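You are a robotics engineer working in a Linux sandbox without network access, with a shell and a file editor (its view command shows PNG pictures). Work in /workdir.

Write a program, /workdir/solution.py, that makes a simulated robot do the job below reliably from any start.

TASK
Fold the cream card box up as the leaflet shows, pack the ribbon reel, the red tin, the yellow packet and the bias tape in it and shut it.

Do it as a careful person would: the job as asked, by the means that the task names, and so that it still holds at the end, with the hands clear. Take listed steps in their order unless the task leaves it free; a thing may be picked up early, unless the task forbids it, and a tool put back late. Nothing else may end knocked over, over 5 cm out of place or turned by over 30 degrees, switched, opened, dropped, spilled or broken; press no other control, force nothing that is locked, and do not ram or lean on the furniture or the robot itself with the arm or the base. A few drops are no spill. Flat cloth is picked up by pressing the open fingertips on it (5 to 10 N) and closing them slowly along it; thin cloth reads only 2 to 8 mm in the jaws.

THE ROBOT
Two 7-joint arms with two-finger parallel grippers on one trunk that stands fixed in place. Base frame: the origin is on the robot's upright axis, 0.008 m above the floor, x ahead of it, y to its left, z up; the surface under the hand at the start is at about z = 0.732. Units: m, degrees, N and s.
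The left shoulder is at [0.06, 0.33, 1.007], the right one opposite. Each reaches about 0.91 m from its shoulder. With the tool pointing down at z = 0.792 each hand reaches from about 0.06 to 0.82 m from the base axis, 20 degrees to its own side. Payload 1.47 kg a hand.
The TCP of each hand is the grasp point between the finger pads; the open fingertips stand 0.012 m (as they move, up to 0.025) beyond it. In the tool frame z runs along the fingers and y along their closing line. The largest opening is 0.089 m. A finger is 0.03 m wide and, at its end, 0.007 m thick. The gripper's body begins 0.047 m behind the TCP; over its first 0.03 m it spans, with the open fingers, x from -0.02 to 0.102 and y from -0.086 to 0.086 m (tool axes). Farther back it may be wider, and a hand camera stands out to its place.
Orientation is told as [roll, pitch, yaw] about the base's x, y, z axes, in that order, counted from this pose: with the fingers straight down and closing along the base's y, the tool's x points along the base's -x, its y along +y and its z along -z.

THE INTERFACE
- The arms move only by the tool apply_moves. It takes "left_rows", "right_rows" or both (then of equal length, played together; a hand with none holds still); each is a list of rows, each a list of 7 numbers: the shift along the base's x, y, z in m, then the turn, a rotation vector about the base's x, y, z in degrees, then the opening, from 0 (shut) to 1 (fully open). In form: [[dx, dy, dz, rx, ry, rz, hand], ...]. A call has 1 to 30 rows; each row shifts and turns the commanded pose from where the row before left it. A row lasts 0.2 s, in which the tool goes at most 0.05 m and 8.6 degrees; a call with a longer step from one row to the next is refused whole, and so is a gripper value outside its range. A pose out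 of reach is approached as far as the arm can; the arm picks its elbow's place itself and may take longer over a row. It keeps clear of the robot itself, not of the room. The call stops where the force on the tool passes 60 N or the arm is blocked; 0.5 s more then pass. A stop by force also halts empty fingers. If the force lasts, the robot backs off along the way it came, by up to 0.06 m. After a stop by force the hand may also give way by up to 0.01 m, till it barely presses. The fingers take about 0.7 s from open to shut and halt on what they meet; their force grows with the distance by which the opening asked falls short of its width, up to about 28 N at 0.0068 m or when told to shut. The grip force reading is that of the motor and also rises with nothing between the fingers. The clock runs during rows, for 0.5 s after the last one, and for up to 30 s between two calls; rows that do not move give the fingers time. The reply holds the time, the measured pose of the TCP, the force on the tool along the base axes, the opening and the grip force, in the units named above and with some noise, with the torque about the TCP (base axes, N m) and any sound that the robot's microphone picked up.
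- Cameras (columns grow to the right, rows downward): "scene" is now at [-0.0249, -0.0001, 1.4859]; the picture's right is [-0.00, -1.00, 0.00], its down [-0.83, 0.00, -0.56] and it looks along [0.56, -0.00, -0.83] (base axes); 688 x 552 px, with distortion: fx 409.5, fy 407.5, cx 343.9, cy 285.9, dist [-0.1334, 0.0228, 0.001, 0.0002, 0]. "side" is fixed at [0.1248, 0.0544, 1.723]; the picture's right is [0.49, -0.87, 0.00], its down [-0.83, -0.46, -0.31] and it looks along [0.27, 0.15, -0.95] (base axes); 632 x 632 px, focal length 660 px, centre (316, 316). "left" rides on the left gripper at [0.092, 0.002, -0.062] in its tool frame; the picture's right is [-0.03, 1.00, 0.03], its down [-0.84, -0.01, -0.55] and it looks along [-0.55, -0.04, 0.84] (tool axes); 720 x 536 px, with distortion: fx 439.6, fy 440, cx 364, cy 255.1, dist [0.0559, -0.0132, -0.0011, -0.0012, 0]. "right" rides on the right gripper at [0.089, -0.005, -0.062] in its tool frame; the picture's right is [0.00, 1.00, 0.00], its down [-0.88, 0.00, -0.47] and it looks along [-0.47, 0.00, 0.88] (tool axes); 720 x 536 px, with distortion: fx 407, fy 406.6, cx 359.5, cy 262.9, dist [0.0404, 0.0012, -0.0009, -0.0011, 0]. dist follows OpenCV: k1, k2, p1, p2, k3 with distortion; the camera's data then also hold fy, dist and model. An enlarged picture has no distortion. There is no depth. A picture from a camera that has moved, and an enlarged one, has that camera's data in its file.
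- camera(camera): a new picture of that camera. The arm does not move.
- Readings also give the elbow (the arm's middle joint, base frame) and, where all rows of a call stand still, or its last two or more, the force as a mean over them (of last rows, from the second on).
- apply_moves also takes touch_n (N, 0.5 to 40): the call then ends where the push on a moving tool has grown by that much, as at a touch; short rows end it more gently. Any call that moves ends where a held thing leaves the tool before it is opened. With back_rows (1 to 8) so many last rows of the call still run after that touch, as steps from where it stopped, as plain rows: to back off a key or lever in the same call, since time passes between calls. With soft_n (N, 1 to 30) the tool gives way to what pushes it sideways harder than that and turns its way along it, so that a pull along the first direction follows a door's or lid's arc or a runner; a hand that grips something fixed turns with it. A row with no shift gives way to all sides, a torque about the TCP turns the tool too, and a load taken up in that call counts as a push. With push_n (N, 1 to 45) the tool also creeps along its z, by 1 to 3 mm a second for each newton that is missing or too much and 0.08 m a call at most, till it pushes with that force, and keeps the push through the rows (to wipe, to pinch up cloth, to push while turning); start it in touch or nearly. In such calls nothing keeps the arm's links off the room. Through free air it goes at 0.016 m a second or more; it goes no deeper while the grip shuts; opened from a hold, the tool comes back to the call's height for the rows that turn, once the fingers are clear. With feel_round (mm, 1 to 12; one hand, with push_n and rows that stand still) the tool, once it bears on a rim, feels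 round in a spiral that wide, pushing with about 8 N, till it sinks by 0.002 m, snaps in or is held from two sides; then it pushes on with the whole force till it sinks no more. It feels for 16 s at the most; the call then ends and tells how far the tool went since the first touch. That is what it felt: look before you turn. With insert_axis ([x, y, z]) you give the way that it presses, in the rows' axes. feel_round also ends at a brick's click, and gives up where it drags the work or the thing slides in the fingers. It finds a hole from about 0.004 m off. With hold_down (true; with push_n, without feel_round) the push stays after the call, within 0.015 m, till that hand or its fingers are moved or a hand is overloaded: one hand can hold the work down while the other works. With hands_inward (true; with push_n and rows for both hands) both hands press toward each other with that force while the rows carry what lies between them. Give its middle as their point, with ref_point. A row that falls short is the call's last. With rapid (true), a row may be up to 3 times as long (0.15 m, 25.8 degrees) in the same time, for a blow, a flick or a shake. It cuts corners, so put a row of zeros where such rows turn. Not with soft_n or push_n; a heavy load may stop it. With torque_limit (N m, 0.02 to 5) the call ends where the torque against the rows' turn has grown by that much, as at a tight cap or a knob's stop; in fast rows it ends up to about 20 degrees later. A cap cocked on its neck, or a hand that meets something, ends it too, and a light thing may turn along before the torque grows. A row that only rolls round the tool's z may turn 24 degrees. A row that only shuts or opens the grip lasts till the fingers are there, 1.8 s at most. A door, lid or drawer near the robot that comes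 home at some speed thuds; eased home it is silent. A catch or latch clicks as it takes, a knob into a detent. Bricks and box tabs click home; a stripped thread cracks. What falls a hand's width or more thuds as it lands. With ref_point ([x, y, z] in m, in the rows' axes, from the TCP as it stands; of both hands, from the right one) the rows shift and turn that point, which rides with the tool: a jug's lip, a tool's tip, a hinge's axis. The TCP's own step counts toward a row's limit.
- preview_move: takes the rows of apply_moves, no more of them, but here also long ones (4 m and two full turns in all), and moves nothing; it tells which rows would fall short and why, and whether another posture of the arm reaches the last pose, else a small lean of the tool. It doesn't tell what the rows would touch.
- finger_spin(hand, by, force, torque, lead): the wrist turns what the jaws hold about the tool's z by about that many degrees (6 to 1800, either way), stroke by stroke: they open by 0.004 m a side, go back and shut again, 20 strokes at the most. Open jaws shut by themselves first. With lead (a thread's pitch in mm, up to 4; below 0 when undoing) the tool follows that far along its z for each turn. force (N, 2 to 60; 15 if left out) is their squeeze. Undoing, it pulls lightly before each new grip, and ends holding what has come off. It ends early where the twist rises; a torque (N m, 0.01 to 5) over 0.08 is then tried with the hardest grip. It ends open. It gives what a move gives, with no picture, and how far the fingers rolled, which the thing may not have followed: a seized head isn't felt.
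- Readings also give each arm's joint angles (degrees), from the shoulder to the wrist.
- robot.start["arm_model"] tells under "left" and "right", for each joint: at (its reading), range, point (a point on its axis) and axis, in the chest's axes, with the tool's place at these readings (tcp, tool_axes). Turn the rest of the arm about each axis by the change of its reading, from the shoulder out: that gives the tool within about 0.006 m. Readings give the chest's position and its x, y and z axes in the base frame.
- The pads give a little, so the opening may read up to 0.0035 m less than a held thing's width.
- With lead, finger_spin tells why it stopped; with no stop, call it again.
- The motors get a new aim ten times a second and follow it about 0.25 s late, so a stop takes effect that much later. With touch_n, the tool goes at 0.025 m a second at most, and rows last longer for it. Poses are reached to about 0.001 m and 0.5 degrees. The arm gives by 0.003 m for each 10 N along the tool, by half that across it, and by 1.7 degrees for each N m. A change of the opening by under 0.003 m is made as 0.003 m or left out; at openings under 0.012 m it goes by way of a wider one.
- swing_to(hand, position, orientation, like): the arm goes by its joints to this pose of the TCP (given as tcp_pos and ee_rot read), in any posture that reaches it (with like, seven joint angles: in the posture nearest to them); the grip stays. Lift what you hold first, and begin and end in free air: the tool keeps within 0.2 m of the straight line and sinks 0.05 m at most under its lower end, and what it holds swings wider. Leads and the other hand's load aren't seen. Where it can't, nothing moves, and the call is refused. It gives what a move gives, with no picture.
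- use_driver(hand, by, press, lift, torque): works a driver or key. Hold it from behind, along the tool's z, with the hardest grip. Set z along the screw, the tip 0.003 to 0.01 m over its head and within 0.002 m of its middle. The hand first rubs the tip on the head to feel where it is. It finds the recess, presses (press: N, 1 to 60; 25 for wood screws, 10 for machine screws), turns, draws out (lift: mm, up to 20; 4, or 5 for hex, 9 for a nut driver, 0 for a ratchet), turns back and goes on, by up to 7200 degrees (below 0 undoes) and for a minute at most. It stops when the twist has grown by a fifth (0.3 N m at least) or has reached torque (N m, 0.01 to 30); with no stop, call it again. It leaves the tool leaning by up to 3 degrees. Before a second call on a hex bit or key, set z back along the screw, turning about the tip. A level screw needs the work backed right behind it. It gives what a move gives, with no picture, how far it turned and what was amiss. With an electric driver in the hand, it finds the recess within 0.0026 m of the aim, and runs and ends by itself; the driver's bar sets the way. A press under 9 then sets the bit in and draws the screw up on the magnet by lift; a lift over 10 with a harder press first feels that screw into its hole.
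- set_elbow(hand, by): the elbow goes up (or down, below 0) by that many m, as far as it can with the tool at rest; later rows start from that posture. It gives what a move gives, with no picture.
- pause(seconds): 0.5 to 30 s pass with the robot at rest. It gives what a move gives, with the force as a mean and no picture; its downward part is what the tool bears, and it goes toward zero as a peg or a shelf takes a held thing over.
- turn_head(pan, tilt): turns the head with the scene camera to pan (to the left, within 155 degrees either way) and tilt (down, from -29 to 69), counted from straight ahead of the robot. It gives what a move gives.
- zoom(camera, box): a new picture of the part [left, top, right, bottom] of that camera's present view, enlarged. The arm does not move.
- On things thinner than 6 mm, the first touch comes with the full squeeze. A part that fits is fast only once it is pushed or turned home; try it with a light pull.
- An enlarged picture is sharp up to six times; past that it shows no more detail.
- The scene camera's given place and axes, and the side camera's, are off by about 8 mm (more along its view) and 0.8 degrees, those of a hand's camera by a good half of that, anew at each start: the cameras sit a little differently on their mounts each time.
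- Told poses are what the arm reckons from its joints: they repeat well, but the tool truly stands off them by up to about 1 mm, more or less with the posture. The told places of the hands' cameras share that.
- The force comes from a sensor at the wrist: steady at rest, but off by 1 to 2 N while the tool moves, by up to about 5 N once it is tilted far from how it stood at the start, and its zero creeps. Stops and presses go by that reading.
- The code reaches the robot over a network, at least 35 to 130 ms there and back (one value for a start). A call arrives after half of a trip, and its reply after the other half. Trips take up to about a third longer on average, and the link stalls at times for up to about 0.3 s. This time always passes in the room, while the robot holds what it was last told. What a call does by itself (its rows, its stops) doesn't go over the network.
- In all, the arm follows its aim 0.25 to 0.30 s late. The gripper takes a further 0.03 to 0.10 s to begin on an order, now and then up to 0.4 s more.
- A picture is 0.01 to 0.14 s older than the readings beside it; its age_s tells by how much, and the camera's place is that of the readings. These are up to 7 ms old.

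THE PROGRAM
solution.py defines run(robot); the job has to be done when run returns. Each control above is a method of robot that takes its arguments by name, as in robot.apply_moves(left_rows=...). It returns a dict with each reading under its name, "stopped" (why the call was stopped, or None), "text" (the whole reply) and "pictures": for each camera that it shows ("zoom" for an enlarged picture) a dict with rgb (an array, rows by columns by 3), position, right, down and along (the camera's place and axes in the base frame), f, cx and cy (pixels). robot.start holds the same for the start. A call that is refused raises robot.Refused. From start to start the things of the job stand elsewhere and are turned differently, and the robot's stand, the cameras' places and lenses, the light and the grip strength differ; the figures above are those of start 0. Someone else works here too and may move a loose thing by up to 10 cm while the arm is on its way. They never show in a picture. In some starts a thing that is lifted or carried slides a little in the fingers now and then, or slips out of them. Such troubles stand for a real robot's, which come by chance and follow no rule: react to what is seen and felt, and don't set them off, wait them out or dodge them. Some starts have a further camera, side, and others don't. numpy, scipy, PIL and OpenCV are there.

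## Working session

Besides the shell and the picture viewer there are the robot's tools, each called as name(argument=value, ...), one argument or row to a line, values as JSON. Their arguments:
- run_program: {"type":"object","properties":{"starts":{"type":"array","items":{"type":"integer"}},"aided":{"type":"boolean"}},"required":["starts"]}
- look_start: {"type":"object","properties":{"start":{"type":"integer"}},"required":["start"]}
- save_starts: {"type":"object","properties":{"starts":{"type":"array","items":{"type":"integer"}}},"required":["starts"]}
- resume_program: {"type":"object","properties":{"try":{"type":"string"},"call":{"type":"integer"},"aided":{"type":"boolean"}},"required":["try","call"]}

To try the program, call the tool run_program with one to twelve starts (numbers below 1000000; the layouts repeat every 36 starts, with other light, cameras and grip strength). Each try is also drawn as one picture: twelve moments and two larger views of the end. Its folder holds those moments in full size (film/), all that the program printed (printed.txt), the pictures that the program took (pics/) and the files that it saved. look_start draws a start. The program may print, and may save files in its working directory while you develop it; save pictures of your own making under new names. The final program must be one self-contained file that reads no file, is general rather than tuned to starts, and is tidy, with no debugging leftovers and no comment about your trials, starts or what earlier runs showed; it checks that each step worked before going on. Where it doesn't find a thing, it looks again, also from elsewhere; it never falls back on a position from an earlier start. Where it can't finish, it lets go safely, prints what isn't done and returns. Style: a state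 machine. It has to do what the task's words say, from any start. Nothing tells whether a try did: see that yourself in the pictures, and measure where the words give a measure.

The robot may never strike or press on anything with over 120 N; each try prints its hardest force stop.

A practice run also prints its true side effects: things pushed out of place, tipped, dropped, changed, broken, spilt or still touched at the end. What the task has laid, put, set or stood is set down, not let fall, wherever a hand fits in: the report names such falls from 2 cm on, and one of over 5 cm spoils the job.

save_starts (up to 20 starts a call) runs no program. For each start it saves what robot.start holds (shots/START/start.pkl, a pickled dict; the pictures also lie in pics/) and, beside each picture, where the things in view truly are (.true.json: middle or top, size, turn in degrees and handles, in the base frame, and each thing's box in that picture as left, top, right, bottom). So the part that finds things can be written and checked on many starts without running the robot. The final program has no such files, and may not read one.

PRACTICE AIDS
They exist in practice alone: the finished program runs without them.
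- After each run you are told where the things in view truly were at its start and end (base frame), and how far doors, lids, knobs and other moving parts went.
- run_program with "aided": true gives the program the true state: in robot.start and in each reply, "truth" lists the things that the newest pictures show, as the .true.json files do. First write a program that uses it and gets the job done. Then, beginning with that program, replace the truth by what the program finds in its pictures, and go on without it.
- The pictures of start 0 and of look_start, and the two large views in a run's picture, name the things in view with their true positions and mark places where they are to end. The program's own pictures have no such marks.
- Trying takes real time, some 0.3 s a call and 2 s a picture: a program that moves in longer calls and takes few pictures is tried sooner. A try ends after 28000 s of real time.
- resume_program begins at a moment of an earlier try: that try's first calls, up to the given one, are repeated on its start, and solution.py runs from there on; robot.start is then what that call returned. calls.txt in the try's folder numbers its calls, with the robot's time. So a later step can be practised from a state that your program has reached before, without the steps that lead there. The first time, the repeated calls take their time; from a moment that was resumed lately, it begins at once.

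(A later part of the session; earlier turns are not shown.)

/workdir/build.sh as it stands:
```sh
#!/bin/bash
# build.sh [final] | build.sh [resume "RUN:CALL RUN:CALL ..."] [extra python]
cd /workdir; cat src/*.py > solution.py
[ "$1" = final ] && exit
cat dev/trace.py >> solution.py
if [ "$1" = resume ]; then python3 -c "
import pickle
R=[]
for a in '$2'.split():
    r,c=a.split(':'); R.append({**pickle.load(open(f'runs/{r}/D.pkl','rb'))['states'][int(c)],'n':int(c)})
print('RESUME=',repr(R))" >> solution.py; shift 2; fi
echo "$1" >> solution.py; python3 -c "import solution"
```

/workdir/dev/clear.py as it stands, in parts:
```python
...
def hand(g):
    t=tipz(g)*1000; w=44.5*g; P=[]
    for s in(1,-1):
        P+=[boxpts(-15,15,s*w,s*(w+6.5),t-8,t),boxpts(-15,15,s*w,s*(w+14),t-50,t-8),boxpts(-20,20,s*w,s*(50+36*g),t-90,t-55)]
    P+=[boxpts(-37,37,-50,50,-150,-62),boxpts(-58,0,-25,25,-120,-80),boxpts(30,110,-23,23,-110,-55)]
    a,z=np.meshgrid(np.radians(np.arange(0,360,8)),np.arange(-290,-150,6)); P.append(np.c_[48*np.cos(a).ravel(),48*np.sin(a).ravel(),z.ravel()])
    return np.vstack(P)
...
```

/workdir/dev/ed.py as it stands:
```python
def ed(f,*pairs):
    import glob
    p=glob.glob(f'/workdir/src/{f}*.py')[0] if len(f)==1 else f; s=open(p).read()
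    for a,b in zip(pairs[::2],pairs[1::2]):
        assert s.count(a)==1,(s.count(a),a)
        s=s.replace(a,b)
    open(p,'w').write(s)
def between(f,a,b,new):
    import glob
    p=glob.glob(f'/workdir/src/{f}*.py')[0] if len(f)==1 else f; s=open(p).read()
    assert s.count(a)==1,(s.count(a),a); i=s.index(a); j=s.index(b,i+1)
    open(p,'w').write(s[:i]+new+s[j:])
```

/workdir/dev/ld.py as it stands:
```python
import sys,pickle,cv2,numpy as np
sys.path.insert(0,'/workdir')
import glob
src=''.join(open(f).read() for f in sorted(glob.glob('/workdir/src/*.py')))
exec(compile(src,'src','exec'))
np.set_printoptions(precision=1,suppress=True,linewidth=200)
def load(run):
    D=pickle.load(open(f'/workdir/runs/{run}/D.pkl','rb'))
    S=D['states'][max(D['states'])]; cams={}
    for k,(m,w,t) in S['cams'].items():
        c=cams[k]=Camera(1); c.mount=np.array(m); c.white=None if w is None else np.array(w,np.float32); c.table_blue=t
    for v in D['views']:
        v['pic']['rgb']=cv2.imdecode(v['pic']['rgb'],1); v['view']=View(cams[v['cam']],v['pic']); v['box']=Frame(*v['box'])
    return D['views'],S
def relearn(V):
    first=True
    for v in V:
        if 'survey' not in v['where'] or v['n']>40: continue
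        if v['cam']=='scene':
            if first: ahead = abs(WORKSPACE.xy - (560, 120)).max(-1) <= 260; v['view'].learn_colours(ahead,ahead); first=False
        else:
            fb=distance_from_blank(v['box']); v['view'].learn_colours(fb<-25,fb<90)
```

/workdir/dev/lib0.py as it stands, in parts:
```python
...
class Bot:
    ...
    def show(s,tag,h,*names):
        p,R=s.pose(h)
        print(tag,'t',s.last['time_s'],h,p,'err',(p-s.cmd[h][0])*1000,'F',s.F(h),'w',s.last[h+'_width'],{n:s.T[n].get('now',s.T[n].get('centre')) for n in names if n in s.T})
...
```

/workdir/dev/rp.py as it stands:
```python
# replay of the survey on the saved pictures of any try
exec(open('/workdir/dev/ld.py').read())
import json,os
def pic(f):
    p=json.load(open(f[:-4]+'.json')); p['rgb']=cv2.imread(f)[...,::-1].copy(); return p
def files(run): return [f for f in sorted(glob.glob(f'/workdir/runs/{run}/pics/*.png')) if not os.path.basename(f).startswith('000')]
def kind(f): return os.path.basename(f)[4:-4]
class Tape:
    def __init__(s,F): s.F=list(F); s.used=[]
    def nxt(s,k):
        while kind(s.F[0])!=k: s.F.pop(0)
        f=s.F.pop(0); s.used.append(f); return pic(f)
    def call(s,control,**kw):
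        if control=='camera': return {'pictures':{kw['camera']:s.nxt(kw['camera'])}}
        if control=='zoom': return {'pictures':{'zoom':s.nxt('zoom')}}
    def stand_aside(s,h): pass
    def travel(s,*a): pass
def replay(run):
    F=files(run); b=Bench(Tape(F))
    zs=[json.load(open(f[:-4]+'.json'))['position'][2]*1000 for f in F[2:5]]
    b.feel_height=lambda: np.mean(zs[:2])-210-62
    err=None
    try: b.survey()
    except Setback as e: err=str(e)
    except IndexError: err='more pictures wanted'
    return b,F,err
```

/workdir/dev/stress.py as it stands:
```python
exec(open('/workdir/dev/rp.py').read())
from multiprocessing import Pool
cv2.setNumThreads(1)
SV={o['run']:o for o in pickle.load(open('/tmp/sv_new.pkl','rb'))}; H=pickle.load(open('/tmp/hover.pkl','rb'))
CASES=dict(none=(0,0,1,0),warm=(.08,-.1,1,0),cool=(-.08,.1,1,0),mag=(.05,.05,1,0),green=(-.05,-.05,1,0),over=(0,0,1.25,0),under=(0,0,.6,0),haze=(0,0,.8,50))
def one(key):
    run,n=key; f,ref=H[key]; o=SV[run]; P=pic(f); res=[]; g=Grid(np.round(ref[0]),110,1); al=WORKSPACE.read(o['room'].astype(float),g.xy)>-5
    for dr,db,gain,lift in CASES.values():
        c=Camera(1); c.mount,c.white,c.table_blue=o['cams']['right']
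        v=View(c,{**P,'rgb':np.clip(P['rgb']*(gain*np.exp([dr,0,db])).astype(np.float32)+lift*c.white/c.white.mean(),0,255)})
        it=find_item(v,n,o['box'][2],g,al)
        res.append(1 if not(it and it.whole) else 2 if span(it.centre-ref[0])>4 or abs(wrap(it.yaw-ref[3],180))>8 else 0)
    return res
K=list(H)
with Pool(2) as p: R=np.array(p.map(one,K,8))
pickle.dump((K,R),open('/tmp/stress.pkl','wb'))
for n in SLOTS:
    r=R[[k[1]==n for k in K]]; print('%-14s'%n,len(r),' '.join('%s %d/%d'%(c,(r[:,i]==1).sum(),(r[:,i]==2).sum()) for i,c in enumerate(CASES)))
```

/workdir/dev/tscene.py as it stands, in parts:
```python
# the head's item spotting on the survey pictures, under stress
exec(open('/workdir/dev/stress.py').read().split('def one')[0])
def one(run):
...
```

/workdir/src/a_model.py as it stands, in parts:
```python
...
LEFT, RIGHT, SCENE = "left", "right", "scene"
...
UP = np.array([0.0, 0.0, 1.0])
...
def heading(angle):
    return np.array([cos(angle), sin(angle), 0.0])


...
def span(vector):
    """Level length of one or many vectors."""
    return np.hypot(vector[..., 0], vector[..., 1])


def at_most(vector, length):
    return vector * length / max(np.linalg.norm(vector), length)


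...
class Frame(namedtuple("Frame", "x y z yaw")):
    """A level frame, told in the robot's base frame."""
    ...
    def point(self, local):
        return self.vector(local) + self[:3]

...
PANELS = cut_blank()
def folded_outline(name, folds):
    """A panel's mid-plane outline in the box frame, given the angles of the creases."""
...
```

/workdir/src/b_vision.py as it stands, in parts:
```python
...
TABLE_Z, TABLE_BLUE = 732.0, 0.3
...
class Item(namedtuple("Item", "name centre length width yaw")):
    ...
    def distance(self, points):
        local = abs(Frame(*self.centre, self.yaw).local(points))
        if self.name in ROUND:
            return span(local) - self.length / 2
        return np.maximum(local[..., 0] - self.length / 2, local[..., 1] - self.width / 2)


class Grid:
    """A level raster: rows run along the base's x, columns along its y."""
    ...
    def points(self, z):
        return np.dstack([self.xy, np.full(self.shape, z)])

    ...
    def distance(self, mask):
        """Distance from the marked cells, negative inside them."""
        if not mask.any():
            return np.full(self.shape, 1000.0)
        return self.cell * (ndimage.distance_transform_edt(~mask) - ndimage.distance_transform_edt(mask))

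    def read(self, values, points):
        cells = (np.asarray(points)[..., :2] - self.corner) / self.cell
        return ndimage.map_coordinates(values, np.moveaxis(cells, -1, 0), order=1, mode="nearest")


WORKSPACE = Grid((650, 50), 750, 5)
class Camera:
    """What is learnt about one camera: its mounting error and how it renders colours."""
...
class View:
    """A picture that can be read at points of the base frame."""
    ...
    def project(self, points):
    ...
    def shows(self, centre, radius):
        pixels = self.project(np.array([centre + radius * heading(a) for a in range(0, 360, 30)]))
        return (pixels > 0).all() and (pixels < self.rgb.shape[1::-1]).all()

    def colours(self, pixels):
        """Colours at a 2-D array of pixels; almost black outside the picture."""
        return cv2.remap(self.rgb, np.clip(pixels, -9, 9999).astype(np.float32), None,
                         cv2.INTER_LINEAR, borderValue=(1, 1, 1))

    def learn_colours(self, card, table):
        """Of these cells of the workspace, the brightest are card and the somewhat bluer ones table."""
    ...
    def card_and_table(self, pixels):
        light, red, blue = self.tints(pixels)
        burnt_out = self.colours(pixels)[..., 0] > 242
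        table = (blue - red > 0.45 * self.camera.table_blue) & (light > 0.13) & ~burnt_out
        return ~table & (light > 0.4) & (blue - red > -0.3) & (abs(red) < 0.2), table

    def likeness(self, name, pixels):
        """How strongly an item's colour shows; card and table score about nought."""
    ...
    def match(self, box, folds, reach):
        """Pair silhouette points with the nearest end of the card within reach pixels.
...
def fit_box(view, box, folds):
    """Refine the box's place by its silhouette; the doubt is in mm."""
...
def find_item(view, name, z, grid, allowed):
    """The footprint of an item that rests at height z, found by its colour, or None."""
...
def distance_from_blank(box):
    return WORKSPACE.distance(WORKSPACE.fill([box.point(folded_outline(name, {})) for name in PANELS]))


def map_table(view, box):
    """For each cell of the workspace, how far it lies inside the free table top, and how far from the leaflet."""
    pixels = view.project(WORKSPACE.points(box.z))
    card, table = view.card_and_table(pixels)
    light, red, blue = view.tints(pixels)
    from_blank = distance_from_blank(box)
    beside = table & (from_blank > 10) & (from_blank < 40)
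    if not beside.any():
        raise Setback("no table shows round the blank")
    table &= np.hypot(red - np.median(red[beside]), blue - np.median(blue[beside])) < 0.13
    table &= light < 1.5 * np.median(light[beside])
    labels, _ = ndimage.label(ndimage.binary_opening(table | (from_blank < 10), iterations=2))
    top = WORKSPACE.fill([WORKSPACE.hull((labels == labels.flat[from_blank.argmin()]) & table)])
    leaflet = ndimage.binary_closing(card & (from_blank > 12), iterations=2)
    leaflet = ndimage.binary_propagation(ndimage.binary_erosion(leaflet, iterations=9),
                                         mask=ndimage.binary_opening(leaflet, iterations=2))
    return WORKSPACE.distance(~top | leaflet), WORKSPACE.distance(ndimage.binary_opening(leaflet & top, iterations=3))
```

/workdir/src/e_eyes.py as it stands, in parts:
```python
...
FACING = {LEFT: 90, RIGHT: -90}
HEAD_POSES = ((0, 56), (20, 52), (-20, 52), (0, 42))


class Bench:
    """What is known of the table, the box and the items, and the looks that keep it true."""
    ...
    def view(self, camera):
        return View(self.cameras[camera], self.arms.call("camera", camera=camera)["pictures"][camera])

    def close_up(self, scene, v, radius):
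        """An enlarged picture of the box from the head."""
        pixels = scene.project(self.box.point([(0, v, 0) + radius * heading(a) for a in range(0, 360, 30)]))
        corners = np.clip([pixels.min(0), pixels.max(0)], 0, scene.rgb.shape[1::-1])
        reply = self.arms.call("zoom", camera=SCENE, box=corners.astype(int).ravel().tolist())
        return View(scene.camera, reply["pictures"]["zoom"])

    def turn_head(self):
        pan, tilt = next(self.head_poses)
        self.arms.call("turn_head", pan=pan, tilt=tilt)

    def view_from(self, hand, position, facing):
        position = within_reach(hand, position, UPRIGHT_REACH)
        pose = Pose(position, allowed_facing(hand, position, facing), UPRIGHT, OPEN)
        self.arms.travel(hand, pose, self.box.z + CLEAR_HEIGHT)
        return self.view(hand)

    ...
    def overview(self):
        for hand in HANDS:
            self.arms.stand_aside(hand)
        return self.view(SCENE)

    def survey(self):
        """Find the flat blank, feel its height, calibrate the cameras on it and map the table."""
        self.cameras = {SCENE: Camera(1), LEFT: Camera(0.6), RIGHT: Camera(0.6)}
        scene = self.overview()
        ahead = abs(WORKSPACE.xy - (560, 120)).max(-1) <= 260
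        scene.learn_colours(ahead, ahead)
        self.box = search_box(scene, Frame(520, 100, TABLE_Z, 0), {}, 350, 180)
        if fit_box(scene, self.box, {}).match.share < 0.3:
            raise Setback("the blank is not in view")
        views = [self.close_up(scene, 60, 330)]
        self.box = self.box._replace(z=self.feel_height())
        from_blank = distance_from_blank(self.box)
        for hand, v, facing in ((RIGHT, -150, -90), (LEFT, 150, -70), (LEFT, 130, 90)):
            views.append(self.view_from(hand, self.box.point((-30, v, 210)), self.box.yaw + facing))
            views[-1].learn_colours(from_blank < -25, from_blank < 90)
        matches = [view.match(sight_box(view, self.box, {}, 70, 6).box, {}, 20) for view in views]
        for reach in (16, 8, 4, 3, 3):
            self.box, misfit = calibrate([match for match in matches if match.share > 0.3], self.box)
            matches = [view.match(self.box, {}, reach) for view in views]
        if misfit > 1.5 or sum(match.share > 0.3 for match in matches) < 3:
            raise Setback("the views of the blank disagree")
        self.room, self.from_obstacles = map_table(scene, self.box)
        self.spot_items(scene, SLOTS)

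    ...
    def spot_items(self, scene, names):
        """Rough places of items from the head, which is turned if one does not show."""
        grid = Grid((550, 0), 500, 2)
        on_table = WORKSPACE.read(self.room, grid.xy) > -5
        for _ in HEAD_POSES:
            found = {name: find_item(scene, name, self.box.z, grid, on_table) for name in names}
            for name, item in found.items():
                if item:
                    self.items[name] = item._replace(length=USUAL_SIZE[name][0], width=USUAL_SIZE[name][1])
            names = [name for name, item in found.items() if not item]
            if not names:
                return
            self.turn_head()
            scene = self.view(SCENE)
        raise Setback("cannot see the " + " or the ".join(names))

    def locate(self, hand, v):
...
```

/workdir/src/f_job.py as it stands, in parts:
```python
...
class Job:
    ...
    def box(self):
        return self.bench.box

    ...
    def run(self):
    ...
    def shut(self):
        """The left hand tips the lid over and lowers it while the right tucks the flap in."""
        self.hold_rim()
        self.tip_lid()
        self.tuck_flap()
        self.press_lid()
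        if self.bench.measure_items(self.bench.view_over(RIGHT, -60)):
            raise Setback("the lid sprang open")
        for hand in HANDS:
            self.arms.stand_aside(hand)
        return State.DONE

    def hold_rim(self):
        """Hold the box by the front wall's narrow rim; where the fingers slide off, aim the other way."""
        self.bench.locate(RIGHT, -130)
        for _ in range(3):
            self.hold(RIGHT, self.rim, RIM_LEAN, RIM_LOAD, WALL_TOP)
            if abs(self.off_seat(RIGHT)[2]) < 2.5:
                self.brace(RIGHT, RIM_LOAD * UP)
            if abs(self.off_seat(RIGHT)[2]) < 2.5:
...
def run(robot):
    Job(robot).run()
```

View /workdir/m.png

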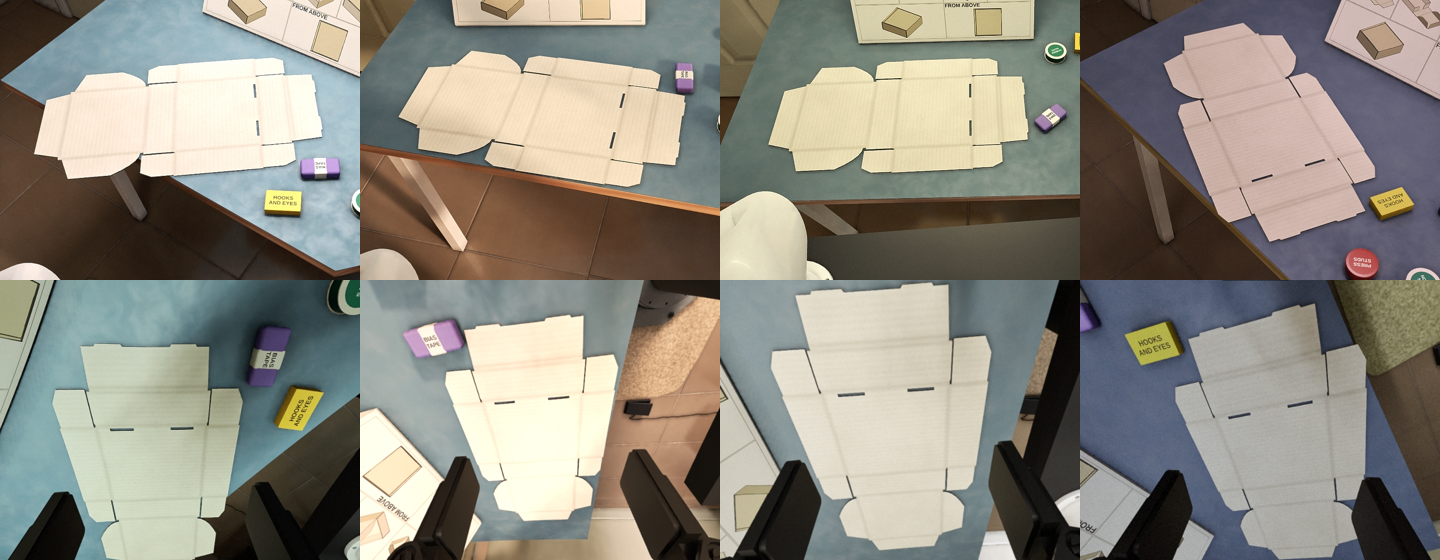

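```bash
cd /workdir && cat > /tmp/a.py <<'EOF'
exec(open('/workdir/dev/stress.py').read().split('def one')[0])
def one(run):
    o=SV[run]; F=files(run); box=Frame(*o['box']); fb=distance_from_blank(box); r=[]; g=Grid((550,0),500,2)
    ahead = abs(WORKSPACE.xy - (560, 120)).max(-1) <= 260
    for f in F[:2]:
        c=Camera(1); c.mount=o['cams']['scene'][0]; v=View(c,pic(f)); v.learn_colours(ahead,ahead)
        px=v.project(WORKSPACE.points(box.z)); rgb=v.colours(px); m=(o['room']>15)&(fb>15)&(rgb.max(-1)>5)
        for p in o['items'].values(): m&=span(WORKSPACE.xy-p[:2])>55
        card,table=v.card_and_table(px)
        row=[c.white.min(),c.white.mean(),c.table_blue*100,np.percentile(rgb[m][:,0],98),100*table[m].mean(),100*card[fb<-10].mean(),100*fit_box(v,box,{}).match.share]
        px=v.project(g.points(box.z+18)); al=WORKSPACE.read(o['room'].astype(float),g.xy)>-5
        for n,p in sorted(o['items'].items()):
            sm=ndimage.gaussian_filter(v.likeness(n,px)*al,2.5); d=span(g.xy-p[:2])
            row+=[100*sm[d<45].max() if v.shows(p+UP*18,40) else np.nan,100*sm[d>70].max()]
        r.append(row)
    xy=WORKSPACE.xy[o['room']>0]
    return r,np.r_[xy.min(0),xy.max(0)]
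with Pool(2) as p: R=p.map(one,list(SV),2)
A=np.array([r[0] for r in R]); np.set_printoptions(precision=0)
print('wmin wmean tblue tred table% card% share | tape,false tin,false reel,false packet,false')
for k in (0,1): print(np.nanpercentile(A[:,k],[0,2,50,98,100],axis=0))
print(np.percentile([r[1] for r in R],[0,50,100],axis=0))
P=np.array([p[:2] for o in SV.values() for p in o['items'].values()]); print(P.min(0),P.max(0))
P=np.concatenate([Frame(*o['box']).point(folded_outline(n,{})) for o in SV.values() for n in PANELS]); print(P.min(0),P.max(0))
EOF
export OMP_NUM_THREADS=1 OPENBLAS_NUM_THREADS=1; python3 /tmp/a.py
```

```text
wmin wmean tblue tred table% card% share | tape,false tin,false reel,false packet,false
[[157. 171.  14.  82. 100. 100.  82.  35.   1.  23.   0.  31.   0.  26.   0.]
 [173. 187.  15.  89. 100. 100.  85.  42.   2.  36.   0.  39.   1.  34.   1.]
 [218. 231.  34. 136. 100. 100.  96.  68.   8.  82.   2.  55.   4.  60.   3.]
 [263. 264.  46. 189. 100. 100. 100.  87.  23.  89.  12.  71.  19.  87.  23.]
 [265. 265.  47. 234. 100. 100. 100.  88.  34.  89.  17.  74.  29.  90.  33.]]
[[154. 171.  24.  83. 100.  99.  87.  66.   0.  44.   0.  48.   0.  48.   0.]
 [169. 181.  25.  90. 100. 100.  89.  68.   1.  47.   0.  51.   0.  50.   1.]
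 [207. 220.  37. 126. 100. 100.  99.  77.   4.  84.   1.  68.   2.  66.   3.]
 [247. 257.  47. 167. 100. 100. 100.  89.  12.  89.  13.  75.  18.  85.  28.]
 [253. 259.  47. 197. 100. 100. 100.  90.  20.  90.  20.  75.  22.  89.  37.]]
[[ 185. -700.  875.  495.]
 [ 245. -635. 1085.  610.]
 [ 455. -505. 1315.  705.]]
[ 261. -275.] [819.  67.]
[ 187. -216.  730.] [909. 603. 754.]
```

```bash
cd /workdir && python3 - <<'EOF'
exec(open('/workdir/dev/ed.py').read())
ed('a','''def at_most(vector, length):''','''def circle(centre, radius):
    return np.array([centre + radius * heading(angle) for angle in range(0, 360, 30)])


def at_most(vector, length):''')
ed('b','pixels = self.project(np.array([centre + radius * heading(a) for a in range(0, 360, 30)]))','pixels = self.project(circle(centre, radius))')
ed('e','''HEAD_POSES = ((0, 56), (20, 52), (-20, 52), (0, 42))
''','''HEAD_POSES = ((0, 56), (20, 52), (-20, 52), (0, 42))
TABLE_TOP = circle((600, 40, TABLE_Z), 600)
LOOKOUT = np.array([500, -200, TABLE_Z + 290])
''','''    def close_up(self, scene, v, radius):
        """An enlarged picture of the box from the head."""
        pixels = scene.project(self.box.point([(0, v, 0) + radius * heading(a) for a in range(0, 360, 30)]))
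''','''    def head_view(self, outline):
        """An enlarged picture, from the head, of what lies within an outline."""
        scene = self.view(SCENE)
        pixels = scene.project(outline)
''','''            self.arms.stand_aside(hand)
        return self.view(SCENE)
''','''            self.arms.stand_aside(hand)
        return self.head_view(TABLE_TOP)

    def further_views(self):
        """The table with the head turned this way and that, and then from the right hand."""
        for _ in HEAD_POSES[1:]:
            self.turn_head()
            yield self.overview()
        yield self.view_from(RIGHT, LOOKOUT, FACING[RIGHT])
''','views = [self.close_up(scene, 60, 330)]','views = [self.head_view(circle(self.box.point((0, 60, 0)), 330))]',
'''"""Rough places of items from the head, which is turned if one does not show."""''','''"""Rough places of items; one that does not show in the scene is looked for from elsewhere."""''',
'''        for _ in HEAD_POSES:
            found = {name: find_item(scene, name,''','''        for view in itertools.chain([scene], self.further_views()):
            found = {name: find_item(view, name,''','''                return
            self.turn_head()
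            scene = self.view(SCENE)
''','''                return
''')
EOF
cat > /tmp/a.py <<'EOF'
exec(open('/workdir/dev/stress.py').read().split('def one')[0])
def one(run):
    o=SV[run]; F=files(run); box=Frame(*o['box']); fb=distance_from_blank(box); out=[]
    m0=(o['room']>25)&(fb>15)&(fb<90)
    for p in o['items'].values(): m0&=span(WORKSPACE.xy-p[:2])>65
    for f in (F[2],F[4]):
      P=pic(f); r=[]
      for gain in (1,1.25):
        c=Camera(1); c.mount=o['cams'][kind(f)][0]; v=View(c,{**P,'rgb':np.clip(P['rgb']*float(gain),0,255)}); px=v.project(WORKSPACE.points(box.z)); rgb=v.colours(px)
        for variant in (0,1):
            cells=fb<-25; ok=cells&(rgb.max(-1)<260)&(rgb.max(-1)>170)
            v.learn_colours(ok if variant and ok.sum()>260 else cells,fb<90)
            card,table=v.card_and_table(px); m=m0&(rgb.max(-1)>90*gain)
            r.append([c.table_blue*100,100*table[m].mean(),100*card[(fb<-10)&(rgb.max(-1)>110*gain)].mean(),100*v.match(box,{},3).share])
      out.append(r)
    return out
with Pool(2) as p: A=np.array(sum(p.map(one,list(SV),2),[]))
np.set_printoptions(precision=0)
for k,n in enumerate(['plain','plain unclipped','over','over unclipped']): print(n,*np.nanpercentile(A[:,k],[0,1,3,50],axis=0).T)
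EOF
export OMP_NUM_THREADS=1 OPENBLAS_NUM_THREADS=1; python3 /tmp/a.py 2>&1 | grep -v Warn | tail -5
```

```text
plain [14. 21. 25. 36.] [ 79.  86.  95. 100.] [100. 100. 100. 100.] [57. 66. 71. 93.]
plain unclipped [14. 21. 26. 37.] [ 79.  86.  95. 100.] [100. 100. 100. 100.] [57. 66. 71. 93.]
over [13. 14. 16. 32.] [ 14.  69.  82. 100.] [ 98.  99. 100. 100.] [53. 66. 70. 93.]
over unclipped [13. 14. 16. 34.] [ 14.  69.  85. 100.] [ 98.  99. 100. 100.] [53. 64. 69. 93.]
```

```bash
cd /workdir && ./build.sh "
_fi=find_item; _miss=[5]
def find_item(view,name,z,grid,allowed):
    it=_fi(view,name,z,grid,allowed)
    if grid.cell==2:
        t=_T.get(name); print('  # spot',name,it and t and round(float(span(it.centre-1000*np.array(t['centre'])))))
        if name==TAPE: _miss[0]-=1
        if _miss[0]>(name!=TAPE): return None
    return it
_sv=Bench.survey
def sv(s):
    p=s.arms.start['pictures']['scene']['rgb'].shape
    try: print('FULL',s.arms.call('zoom',camera=SCENE,box=[0,0,p[1],p[0]])['pictures']['zoom']['f'])
    except Setback as e: print('FULL',e)
    _sv(s)
Bench.survey=sv
FAIL('pull_lid'); FAIL('fold_ear'); FAIL('tip_lid')
"
```

```text
(no output)
```

run_program(
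  starts=[1101,1106,2076,2139],
  aided=true,
)

```text
start 1101: the program ran to its end; ended at 836 s after 432 calls; force stops 0; side effects: none; picture: runs/156_start1101/film.png
truly, at the start (base frame, m): cream card box middle [0.576, 0.167, 0.738], turned 8.0 degrees; ribbon reel middle [0.377, -0.109, 0.746], turned -82.0 degrees; cream card box inside top [0.576, 0.168, 0.74], turned 8.0 degrees; red tin middle [0.591, -0.174, 0.745], turned -18.0 degrees; yellow packet middle [0.375, 0.031, 0.744], turned -92.0 degrees; bias tape middle [0.446, -0.031, 0.746], turned 94.0 degrees; cream card box left back ear middle [0.45, 0.258, 0.738], turned to 0.0 degrees (shut 90.0, open 0.0); cream card box back wall middle [0.562, 0.274, 0.738], turned to -0.0 degrees (shut 90.0, open 0.0); cream card box left side middle [0.464, 0.152, 0.738], turned to -0.0 degrees (shut 90.0, open 0.0); cream card box left lid wing middle [0.446, 0.366, 0.738], turned to 0.0 degrees (shut 90.0, open 0.0); cream card box lid middle [0.548, 0.376, 0.738], turned to -0.0 degrees (shut 90.0, open 0.0); cream card box right back ear middle [0.674, 0.288, 0.738], turned to 0.0 degrees (shut 90.0, open 0.0); cream card box left front ear middle [0.478, 0.045, 0.738], turned to -0.0 degrees (shut 90.0, open 0.0); cream card box right lid wing middle [0.649, 0.393, 0.738], turned to 0.0 degrees (shut 90.0, open 0.0); cream card box lid flap middle [0.535, 0.473, 0.738], turned to 0.0 degrees (shut 90.0, open 0.0); cream card box front wall middle [0.591, 0.059, 0.738], turned to -0.0 degrees (shut 90.0, open 0.0)
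truly, at the end (base frame, m): cream card box middle [0.509, -0.018, 0.738], turned 5.0 degrees; ribbon reel middle [0.537, 0.018, 0.749], turned -151.0 degrees; cream card box inside top [0.508, -0.017, 0.74], turned 5.0 degrees; red tin middle [0.47, 0.019, 0.748], turned -27.0 degrees; yellow packet middle [0.549, -0.046, 0.747], turned -84.0 degrees; bias tape middle [0.472, -0.049, 0.749], turned 95.0 degrees
truly, parts that move: cream card box left back ear turns from 90 (shut) to 0 (open) degrees: 0 at the start, -38.6 to 172 on the way, 89.4 at the end; cream card box back wall turns from 90 (shut) to 0 (open) degrees: -0 at the start, -0.3 to 90.5 on the way, 87 at the end; cream card box left side turns from 90 (shut) to 0 (open) degrees: -0 at the start, -0 to 149.4 on the way, 89.6 at the end; cream card box left lid wing turns from 90 (shut) to 0 (open) degrees: 0 at the start, 0 to 155.1 on the way, 90.7 at the end; cream card box lid turns from 90 (shut) to 0 (open) degrees: -0 at the start, -0 to 93.2 on the way, 93.2 at the end; cream card box right back ear turns from 90 (shut) to 0 (open) degrees: 0 at the start, -48.1 to 172 on the way, 89.5 at the end; cream card box left front ear turns from 90 (shut) to 0 (open) degrees: -0 at the start, -38.7 to 172 on the way, 89.6 at the end; cream card box right lid wing turns from 90 (shut) to 0 (open) degrees: 0 at the start, 0 to 155.3 on the way, 91.1 at the end

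start 1106: the program ran to its end; ended at 887 s after 460 calls; force stops 0; side effects: none; picture: runs/156_start1106/film.png
truly, at the start (base frame, m): cream card box middle [0.54, 0.165, 0.741], turned -4.0 degrees; ribbon reel middle [0.541, -0.118, 0.75], turned 85.0 degrees; cream card box inside top [0.54, 0.166, 0.742], turned -4.0 degrees; red tin middle [0.773, -0.149, 0.749], turned 110.0 degrees; yellow packet middle [0.65, -0.126, 0.749], turned -8.0 degrees; bias tape middle [0.649, -0.03, 0.749], turned -177.0 degrees; cream card box left side middle [0.427, 0.173, 0.741], turned to -0.0 degrees (shut 90.0, open 0.0); cream card box left back ear middle [0.435, 0.28, 0.741], turned to 0.0 degrees (shut 90.0, open 0.0); cream card box left front ear middle [0.419, 0.065, 0.741], turned to -0.0 degrees (shut 90.0, open 0.0); cream card box back wall middle [0.548, 0.273, 0.741], turned to -0.0 degrees (shut 90.0, open 0.0); cream card box front wall middle [0.532, 0.057, 0.741], turned to -0.0 degrees (shut 90.0, open 0.0); cream card box wall top middle [0.53, 0.027, 0.741], turned to -0.0 degrees (shut 90.0, open 0.0); cream card box inner wall middle [0.528, -0.002, 0.741], turned to -0.0 degrees (shut 90.0, open 0.0); cream card box left lid wing middle [0.453, 0.386, 0.741], turned to 0.0 degrees (shut 90.0, open 0.0); cream card box right side middle [0.653, 0.157, 0.741], turned to -0.0 degrees (shut 90.0, open 0.0); cream card box lid middle [0.555, 0.375, 0.741], turned to 0.0 degrees (shut 90.0, open 0.0)
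truly, at the end (base frame, m): cream card box middle [0.493, 0.021, 0.741], turned 9.0 degrees; ribbon reel middle [0.52, 0.055, 0.753], turned 64.0 degrees; cream card box inside top [0.493, 0.023, 0.742], turned 9.0 degrees; red tin middle [0.454, 0.051, 0.752], turned 118.0 degrees; yellow packet middle [0.536, -0.007, 0.752], turned -81.0 degrees; bias tape middle [0.461, -0.011, 0.752], turned 98.0 degrees
truly, parts that move: cream card box left side turns from 90 (shut) to 0 (open) degrees: -0 at the start, -0.1 to 145.8 on the way, 90.1 at the end; cream card box left back ear turns from 90 (shut) to 0 (open) degrees: 0 at the start, -26.6 to 172 on the way, 90.2 at the end; cream card box left front ear turns from 90 (shut) to 0 (open) degrees: -0 at the start, -26.6 to 171.3 on the way, 89.6 at the end; cream card box back wall turns from 90 (shut) to 0 (open) degrees: -0 at the start, -0.1 to 90.6 on the way, 87.2 at the end; cream card box front wall turns from 90 (shut) to 0 (open) degrees: -0 at the start, -0 to 90.6 on the way, 89.5 at the end; cream card box wall top turns from 90 (shut) to 0 (open) degrees: -0 at the start, -0.3 to 85 on the way, 82.4 at the end; cream card box inner wall turns from 90 (shut) to 0 (open) degrees: -0 at the start, -0 to 133.5 on the way, 96.8 at the end; cream card box left lid wing turns from 90 (shut) to 0 (open) degrees: 0 at the start, 0 to 152.8 on the way, 90.3 at the end

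start 2076: the program ran to its end; ended at 906 s after 440 calls; force stops 0; side effects: none; picture: runs/156_start2076/film.png
truly, at the start (base frame, m): cream card box middle [0.599, 0.17, 0.746], turned 14.0 degrees; ribbon reel middle [0.69, -0.125, 0.754], turned -166.0 degrees; cream card box inside top [0.598, 0.171, 0.747], turned 14.0 degrees; red tin middle [0.441, -0.14, 0.753], turned 10.0 degrees; yellow packet middle [0.577, -0.081, 0.752], turned -14.0 degrees; bias tape middle [0.555, -0.148, 0.753], turned -104.0 degrees; cream card box left side middle [0.489, 0.142, 0.746], turned to -0.0 degrees (shut 90.0, open 0.0); cream card box left back ear middle [0.463, 0.246, 0.746], turned to 0.0 degrees (shut 90.0, open 0.0); cream card box left front ear middle [0.516, 0.037, 0.746], turned to -0.0 degrees (shut 90.0, open 0.0); cream card box left lid wing middle [0.446, 0.352, 0.746], turned to 0.0 degrees (shut 90.0, open 0.0); cream card box back wall middle [0.572, 0.275, 0.746], turned to -0.0 degrees (shut 90.0, open 0.0); cream card box lid middle [0.546, 0.374, 0.746], turned to -0.0 degrees (shut 90.0, open 0.0); cream card box front wall middle [0.626, 0.065, 0.746], turned to -0.0 degrees (shut 90.0, open 0.0); cream card box wall top middle [0.633, 0.036, 0.746], turned to -0.0 degrees (shut 90.0, open 0.0); cream card box inner wall middle [0.641, 0.008, 0.746], turned to -0.0 degrees (shut 90.0, open 0.0); cream card box right side middle [0.708, 0.198, 0.746], turned to -0.0 degrees (shut 90.0, open 0.0)
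truly, at the end (base frame, m): cream card box middle [0.471, 0.032, 0.746], turned -1.0 degrees; ribbon reel middle [0.504, 0.062, 0.757], turned 179.0 degrees; cream card box inside top [0.471, 0.034, 0.747], turned -1.0 degrees; red tin middle [0.437, 0.071, 0.756], turned -20.0 degrees; yellow packet middle [0.508, -0.001, 0.755], turned -91.0 degrees; bias tape middle [0.431, 0.006, 0.756], turned -91.0 degrees
truly, parts that move: cream card box left side turns from 90 (shut) to 0 (open) degrees: -0 at the start, -0 to 150.5 on the way, 90.2 at the end; cream card box left back ear turns from 90 (shut) to 0 (open) degrees: 0 at the start, -43.4 to 172 on the way, 89.5 at the end; cream card box left front ear turns from 90 (shut) to 0 (open) degrees: -0 at the start, -43.4 to 172 on the way, 89.6 at the end; cream card box left lid wing turns from 90 (shut) to 0 (open) degrees: 0 at the start, 0 to 157 on the way, 92.8 at the end; cream card box back wall turns from 90 (shut) to 0 (open) degrees: -0 at the start, -0.1 to 90.5 on the way, 87.2 at the end; cream card box lid turns from 90 (shut) to 0 (open) degrees: -0 at the start, -0 to 93.2 on the way, 93.2 at the end; cream card box front wall turns from 90 (shut) to 0 (open) degrees: -0 at the start, -0 to 90.6 on the way, 89.5 at the end; cream card box wall top turns from 90 (shut) to 0 (open) degrees: -0 at the start, -0.3 to 86.1 on the way, 82.3 at the end

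start 2139: the program ran to its end; ended at 840 s after 426 calls; force stops 0; side effects: none; picture: runs/156_start2139/film.png
truly, at the start (base frame, m): cream card box middle [0.582, 0.198, 0.732], turned -53.0 degrees; ribbon reel middle [0.544, -0.199, 0.74], turned 164.0 degrees; cream card box inside top [0.584, 0.199, 0.733], turned -53.0 degrees; red tin middle [0.499, -0.072, 0.739], turned -31.0 degrees; yellow packet middle [0.357, -0.051, 0.739], turned 69.0 degrees; bias tape middle [0.399, -0.133, 0.739], turned -180.0 degrees; cream card box left front ear middle [0.428, 0.223, 0.732], turned to -0.0 degrees (shut 90.0, open 0.0); cream card box wall top middle [0.472, 0.115, 0.732], turned to -0.0 degrees (shut 90.0, open 0.0); cream card box front wall middle [0.496, 0.133, 0.732], turned to -0.0 degrees (shut 90.0, open 0.0); cream card box inner wall middle [0.449, 0.097, 0.732], turned to -0.0 degrees (shut 90.0, open 0.0); cream card box left side middle [0.514, 0.288, 0.732], turned to -0.0 degrees (shut 90.0, open 0.0); cream card box right front ear middle [0.565, 0.043, 0.732], turned to -0.0 degrees (shut 90.0, open 0.0); cream card box left back ear middle [0.6, 0.353, 0.732], turned to 0.0 degrees (shut 90.0, open 0.0); cream card box right side middle [0.651, 0.108, 0.732], turned to -0.0 degrees (shut 90.0, open 0.0); cream card box back wall middle [0.669, 0.263, 0.732], turned to -0.0 degrees (shut 90.0, open 0.0); cream card box right back ear middle [0.736, 0.173, 0.732], turned to 0.0 degrees (shut 90.0, open 0.0)
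truly, at the end (base frame, m): cream card box middle [0.544, -0.044, 0.732], turned 5.0 degrees; ribbon reel middle [0.569, -0.009, 0.743], turned 154.0 degrees; cream card box inside top [0.544, -0.042, 0.733], turned 5.0 degrees; red tin middle [0.504, -0.008, 0.742], turned -40.0 degrees; yellow packet middle [0.583, -0.07, 0.742], turned 95.0 degrees; bias tape middle [0.506, -0.075, 0.742], turned 96.0 degrees
truly, parts that move: cream card box left front ear turns from 90 (shut) to 0 (open) degrees: -0 at the start, -27.9 to 172 on the way, 89.6 at the end; cream card box wall top turns from 90 (shut) to 0 (open) degrees: -0 at the start, -0 to 85.1 on the way, 82.9 at the end; cream card box front wall turns from 90 (shut) to 0 (open) degrees: -0 at the start, -0 to 90.6 on the way, 89.5 at the end; cream card box inner wall turns from 90 (shut) to 0 (open) degrees: -0 at the start, -0.1 to 116.4 on the way, 96.2 at the end; cream card box left side turns from 90 (shut) to 0 (open) degrees: -0 at the start, -0 to 146.8 on the way, 89.4 at the end; cream card box right front ear turns from 90 (shut) to 0 (open) degrees: -0 at the start, -46.4 to 172 on the way, 89.6 at the end; cream card box left back ear turns from 90 (shut) to 0 (open) degrees: 0 at the start, -27.9 to 171.9 on the way, 89.4 at the end; cream card box right side turns from 90 (shut) to 0 (open) degrees: -0 at the start, -0 to 151.5 on the way, 89.6 at the end
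```

```bash
cd /workdir && ./build.sh final; for d in runs/156_*; do echo $d; grep "FULL\|Setback\|# lid\|END\|folded, packed\|Traceback" $d/log.txt | cut -c1-110; grep "# spot" $d/log.txt | grep -v None | cut -c10- | tr '\n' ';'; echo; grep "# calibrate" $d/log.txt | tail -1;  grep -A1 "head_view.*zoom" $d/log.txt | grep sight_box; done; cat > /tmp/a.py <<'EOF'
exec(open('/workdir/dev/ld.py').read())
T=[]
for d in sorted(glob.glob('runs/156_*')):
    V,S=load(d[5:]); room=WORKSPACE.distance(cv2.imdecode(np.frombuffer(S['room'],np.uint8),0)==0)
    Z=[v for v in V if v['pic'].get('dist') is None and 'overview' in v['where']]; H=[v for v in V if 'further_views' in v['where'] and v['cam']=='right']; col=[]
    for v in (Z[0],Z[-2],H[0]):
        im=v['pic']['rgb'][...,::-1].copy()
        for p in v['view'].project(WORKSPACE.points(S['box'][2])[room==5]): cv2.circle(im,tuple(map(int,np.clip(p,-99,9999))),1,(0,0,255))
        col.append(cv2.resize(im,(360,280),interpolation=cv2.INTER_AREA))
    T.append(np.vstack(col))
cv2.imwrite('m.png',np.hstack(T))
EOF
python3 /tmp/a.py
```

```text
runs/156_start1101
FULL 361.4
Setback in folding in the back ears: forced.
Setback in folding up the back wall and the lid: forced.
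  # lid 39 13.0
Setback in shutting the lid: forced.
The box is folded, packed and shut.
END Sr=90 Sl=90 EFr=90 EFl=90 EBr=90 EBl=89 F=90 T=84 I=95 B=87 L=93 Wr=91 Wl=91 Fl=87
ribbon reel 1;red tin 2;yellow packet 1;bias tape 2;ribbon reel 1;red tin 2;yellow packet 1;bias tape 1;ribbon reel 2;red tin 3;yellow packet 2;bias tape 2;ribbon reel 1;red tin 0;yellow packet 1;bias tape 1;ribbon reel 1;red tin 0;yellow packet 1;bias tape 1;
  # calibrate 575.92,166.72,736.94,7.68,0.27
  # sight_box 520.2,98.9,736.9,5.2 n325 share 0.96 doubt 1.1 err(0.9,1.1,-0.2)
  # sight_box 508.5,-21.9,736.9,4.9 n340 share 0.81 doubt 1.5 err(0.8,2.8,0.1)
  # sight_box 508.2,-22.5,736.9,5.0 n378 share 0.89 doubt 1.6 err(0.2,4.5,-0.0)
runs/156_start1106
FULL 323.1
Setback in laying the blank within reach: the bias tape is not in the fingers.
Setback in folding in the back ears: forced.
Setback in folding up the back wall and the lid: forced.
  # lid 39 13.0
Setback in shutting the lid: forced.
The box is folded, packed and shut.
END Sr=90 Sl=90 EFr=90 EFl=90 EBr=90 EBl=90 F=90 T=82 I=97 B=87 L=92 Wr=91 Wl=90 Fl=87
ribbon reel 3;red tin 1;yellow packet 2;bias tape 2;ribbon reel 3;red tin 1;yellow packet 2;bias tape 1;ribbon reel 2;red tin 1;yellow packet 4;bias tape 3;ribbon reel 4;red tin 3;yellow packet 2;bias tape 1;ribbon reel 2;red tin 1;yellow packet 2;bias tape 2;bias tape 1;
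  # calibrate 541.09,164.71,740.24,-4.33,0.33
  # sight_box 544.0,163.9,740.2,-4.3 n332 share 0.98 doubt 0.6 err(-3.1,0.9,0.3)
  # sight_box 511.5,141.2,740.2,4.6 n272 share 0.80 doubt 1.1 err(-2.4,1.0,0.4)
  # sight_box 491.4,18.4,740.2,9.4 n347 share 0.82 doubt 3.3 err(-1.8,4.0,0.6)
  # sight_box 490.7,18.9,740.2,9.5 n350 share 0.84 doubt 2.2 err(2.1,4.9,0.5)
runs/156_start2076
FULL 367.8
Setback in folding in the back ears: forced.
Setback in folding up the back wall and the lid: forced.
  # lid 39 13.0
Setback in shutting the lid: forced.
Setback in shutting the lid: the holding hand is not on the box.
The box is folded, packed and shut.
END Sr=90 Sl=90 EFr=90 EFl=90 EBr=90 EBl=90 F=90 T=82 I=97 B=87 L=93 Wr=92 Wl=93 Fl=87
ribbon reel 1;red tin 2;yellow packet 2;bias tape 2;ribbon reel 1;red tin 2;yellow packet 2;bias tape 2;ribbon reel 1;red tin 2;yellow packet 2;bias tape 2;ribbon reel 1;red tin 2;yellow packet 2;bias tape 1;ribbon reel 1;red tin 0;yellow packet 1;bias tape 0;
  # calibrate 598.53,169.60,743.84,14.31,0.38
  # sight_box 507.8,141.1,743.8,5.5 n308 share 0.91 doubt 1.0 err(0.1,-0.1,0.5)
  # sight_box 470.4,6.1,743.8,0.1 n355 share 0.83 doubt 1.3 err(1.6,2.9,-0.1)
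  # sight_box 470.8,6.9,743.8,-0.0 n370 share 0.89 doubt 1.4 err(1.2,4.1,0.0)
  # sight_box 471.1,16.5,743.8,-1.2 n272 share 0.60 doubt 1.4 err(0.8,5.5,1.2)
runs/156_start2139
FULL 281.1
Setback in folding in the back ears: forced.
Setback in folding up the back wall and the lid: forced.
  # lid 39 13.0
Setback in shutting the lid: forced.
The box is folded, packed and shut.
END Sr=90 Sl=89 EFr=90 EFl=90 EBr=89 EBl=89 F=90 T=83 I=96 B=87 L=93 Wr=93 Wl=92 Fl=87
ribbon reel 2;red tin 3;yellow packet 3;bias tape 4;ribbon reel 2;red tin 3;yellow packet 3;bias tape 4;ribbon reel 4;red tin 5;yellow packet 5;bias tape 5;ribbon reel 2;red tin 2;yellow packet 3;bias tape 2;ribbon reel 2;red tin 1;yellow packet 1;bias tape 2;bias tape 6;
  # calibrate 582.60,198.74,730.54,-53.24,0.48
  # sight_box 554.3,123.6,730.5,-14.7 n324 share 0.98 doubt 1.3 err(-1.8,-2.1,0.7)
  # sight_box 542.1,-51.8,730.5,3.8 n401 share 0.93 doubt 1.7 err(2.2,3.7,1.2)
  # sight_box 541.7,-51.0,730.5,4.5 n353 share 0.85 doubt 2.1 err(2.6,3.8,0.5)
```

View /workdir/m.png

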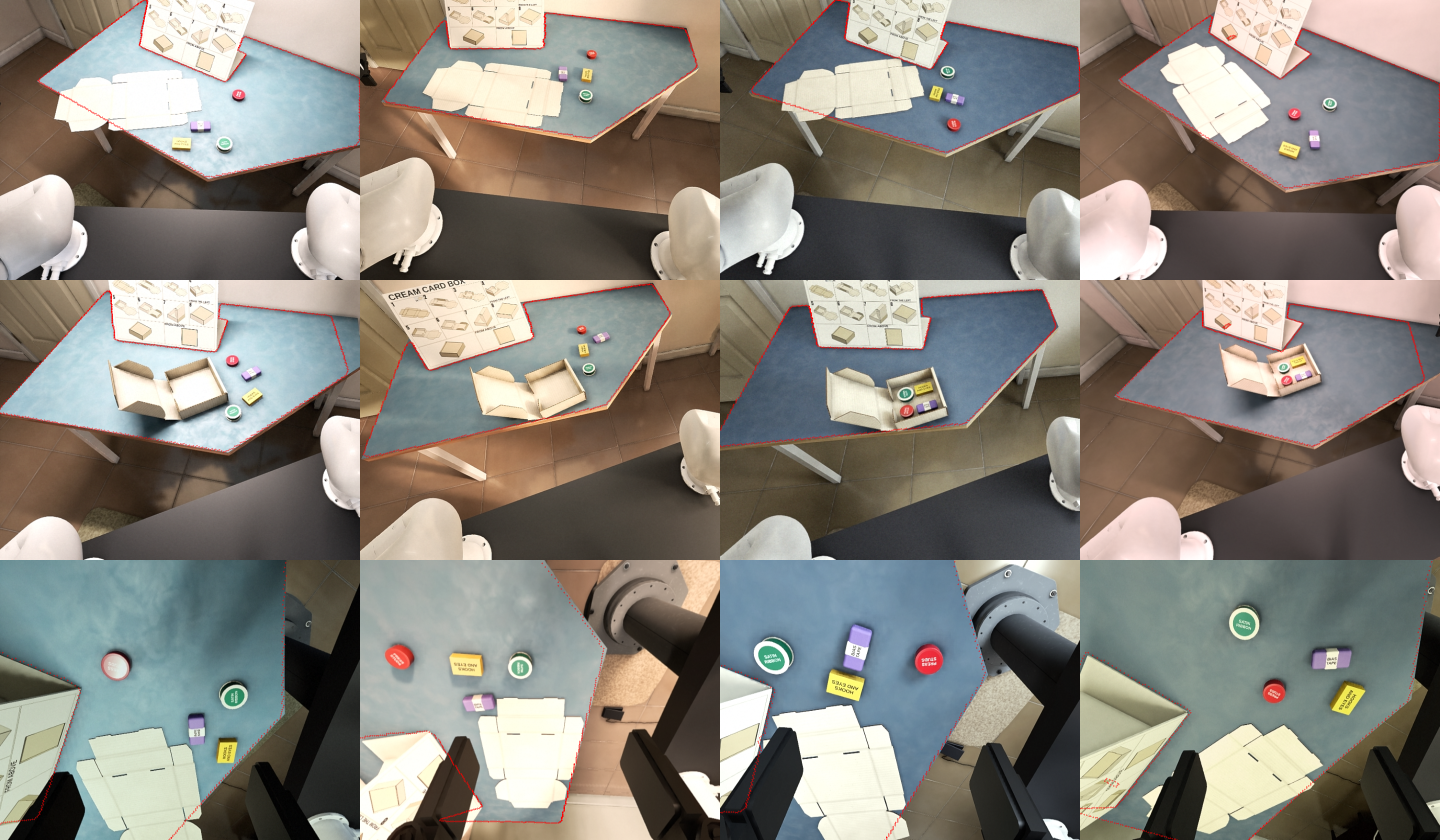

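```bash
cd /workdir && cat > dev/tzmap.py <<'EOF'
exec(open('/workdir/dev/stress.py').read().split('def one')[0])
def one(run):
    o=SV[run]; F=files(run); box=Frame(*o['box']); ahead = abs(WORKSPACE.xy - (560, 120)).max(-1) <= 260
    c=Camera(1); c.mount=o['cams']['scene'][0]; P=pic(F[1]); v=View(c,P); v.rgb=cv2.GaussianBlur(v.rgb,(0,0),1.4); v.learn_colours(ahead,ahead)
    room,obst=map_table(v,box); px=v.project(WORKSPACE.points(box.z)); inside=ndimage.binary_erosion(v.colours(px).max(-1)>5,iterations=2); card,_=v.card_and_table(px)
    leaf=inside&(o['obst']<-10)
    it=[(WORKSPACE.read(obst,p[None])[0],WORKSPACE.read(o['obst'].astype(float),p[None])[0]) for p in o['items'].values() if v.shows(p,40)]
    return run.split('start')[1],int(leaf.sum()),int((leaf&(obst>0)).sum()),int((leaf&(room>0)).sum()),card[leaf].mean() if leaf.any() else 1,min(it or [(99,99)])
with Pool(2) as p: R=p.map(one,list(SV),2)
print('leaflet cells lost',[(r[0],r[1],r[3]) for r in sorted(R,key=lambda r:-r[3])[:14]])
print('card share',np.round(100*np.percentile([r[4] for r in R],[0,2,10,50])))
print('items near',[(r[0],int(r[5][0]),int(r[5][1])) for r in sorted(R,key=lambda r:r[5])[:10]])
EOF
export OMP_NUM_THREADS=1 OPENBLAS_NUM_THREADS=1; python3 dev/tzmap.py; python3 - <<'EOF'
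exec(open('/workdir/dev/ed.py').read())
ed('b','''                                         mask=ndimage.binary_opening(leaflet, iterations=2))
''','''                                         mask=ndimage.binary_opening(leaflet, iterations=2))
    drawings, _ = ndimage.label(~leaflet)
    leaflet |= np.bincount(drawings.ravel())[drawings] < 600
''')
EOF
python3 dev/tzmap.py
```

```text
leaflet cells lost [('1042', 1202, 1170), ('1034', 1123, 1123), ('227', 1050, 1050), ('61', 1046, 1046), ('214', 1012, 1004), ('16', 945, 945), ('1055', 831, 831), ('230', 823, 823), ('52', 803, 803), ('1024', 690, 690), ('1052', 661, 661), ('1016', 488, 488), ('224', 483, 483), ('232', 417, 417)]
card share [ 94.  97.  99. 100.]
items near [('1058', 59, 57), ('1094', 61, 61), ('14', 61, 61), ('50', 62, 64), ('1022', 63, 63), ('1056', 78, 81), ('228', 79, 82), ('12', 79, 79), ('1020', 79, 76), ('1092', 80, 83)]
leaflet cells lost [('1042', 1202, 1170), ('1034', 1123, 1123), ('227', 1050, 1050), ('61', 1046, 1046), ('214', 1012, 1004), ('16', 945, 945), ('1055', 831, 831), ('230', 823, 823), ('52', 803, 803), ('1024', 690, 690), ('1052', 661, 661), ('1016', 488, 488), ('224', 483, 483), ('232', 417, 417)]
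card share [ 94.  97.  99. 100.]
items near [('1058', 59, 57), ('1094', 61, 61), ('14', 61, 61), ('50', 62, 64), ('1022', 63, 63), ('1056', 78, 81), ('228', 79, 82), ('12', 79, 79), ('1020', 79, 76), ('1092', 80, 83)]
```

```bash
cd /workdir && ./build.sh final && python3 -c "import solution" && awk 'length>120' solution.py | wc -l && cp solution.py bak/final_v5.py && cp -r src bak/src157 && md5sum solution.py && diff bak/final_v4.py solution.py | grep -c '^[<>]'
```

```text
0
e2dcaebd80d7313b055d55fe5ffec871  solution.py
48
```

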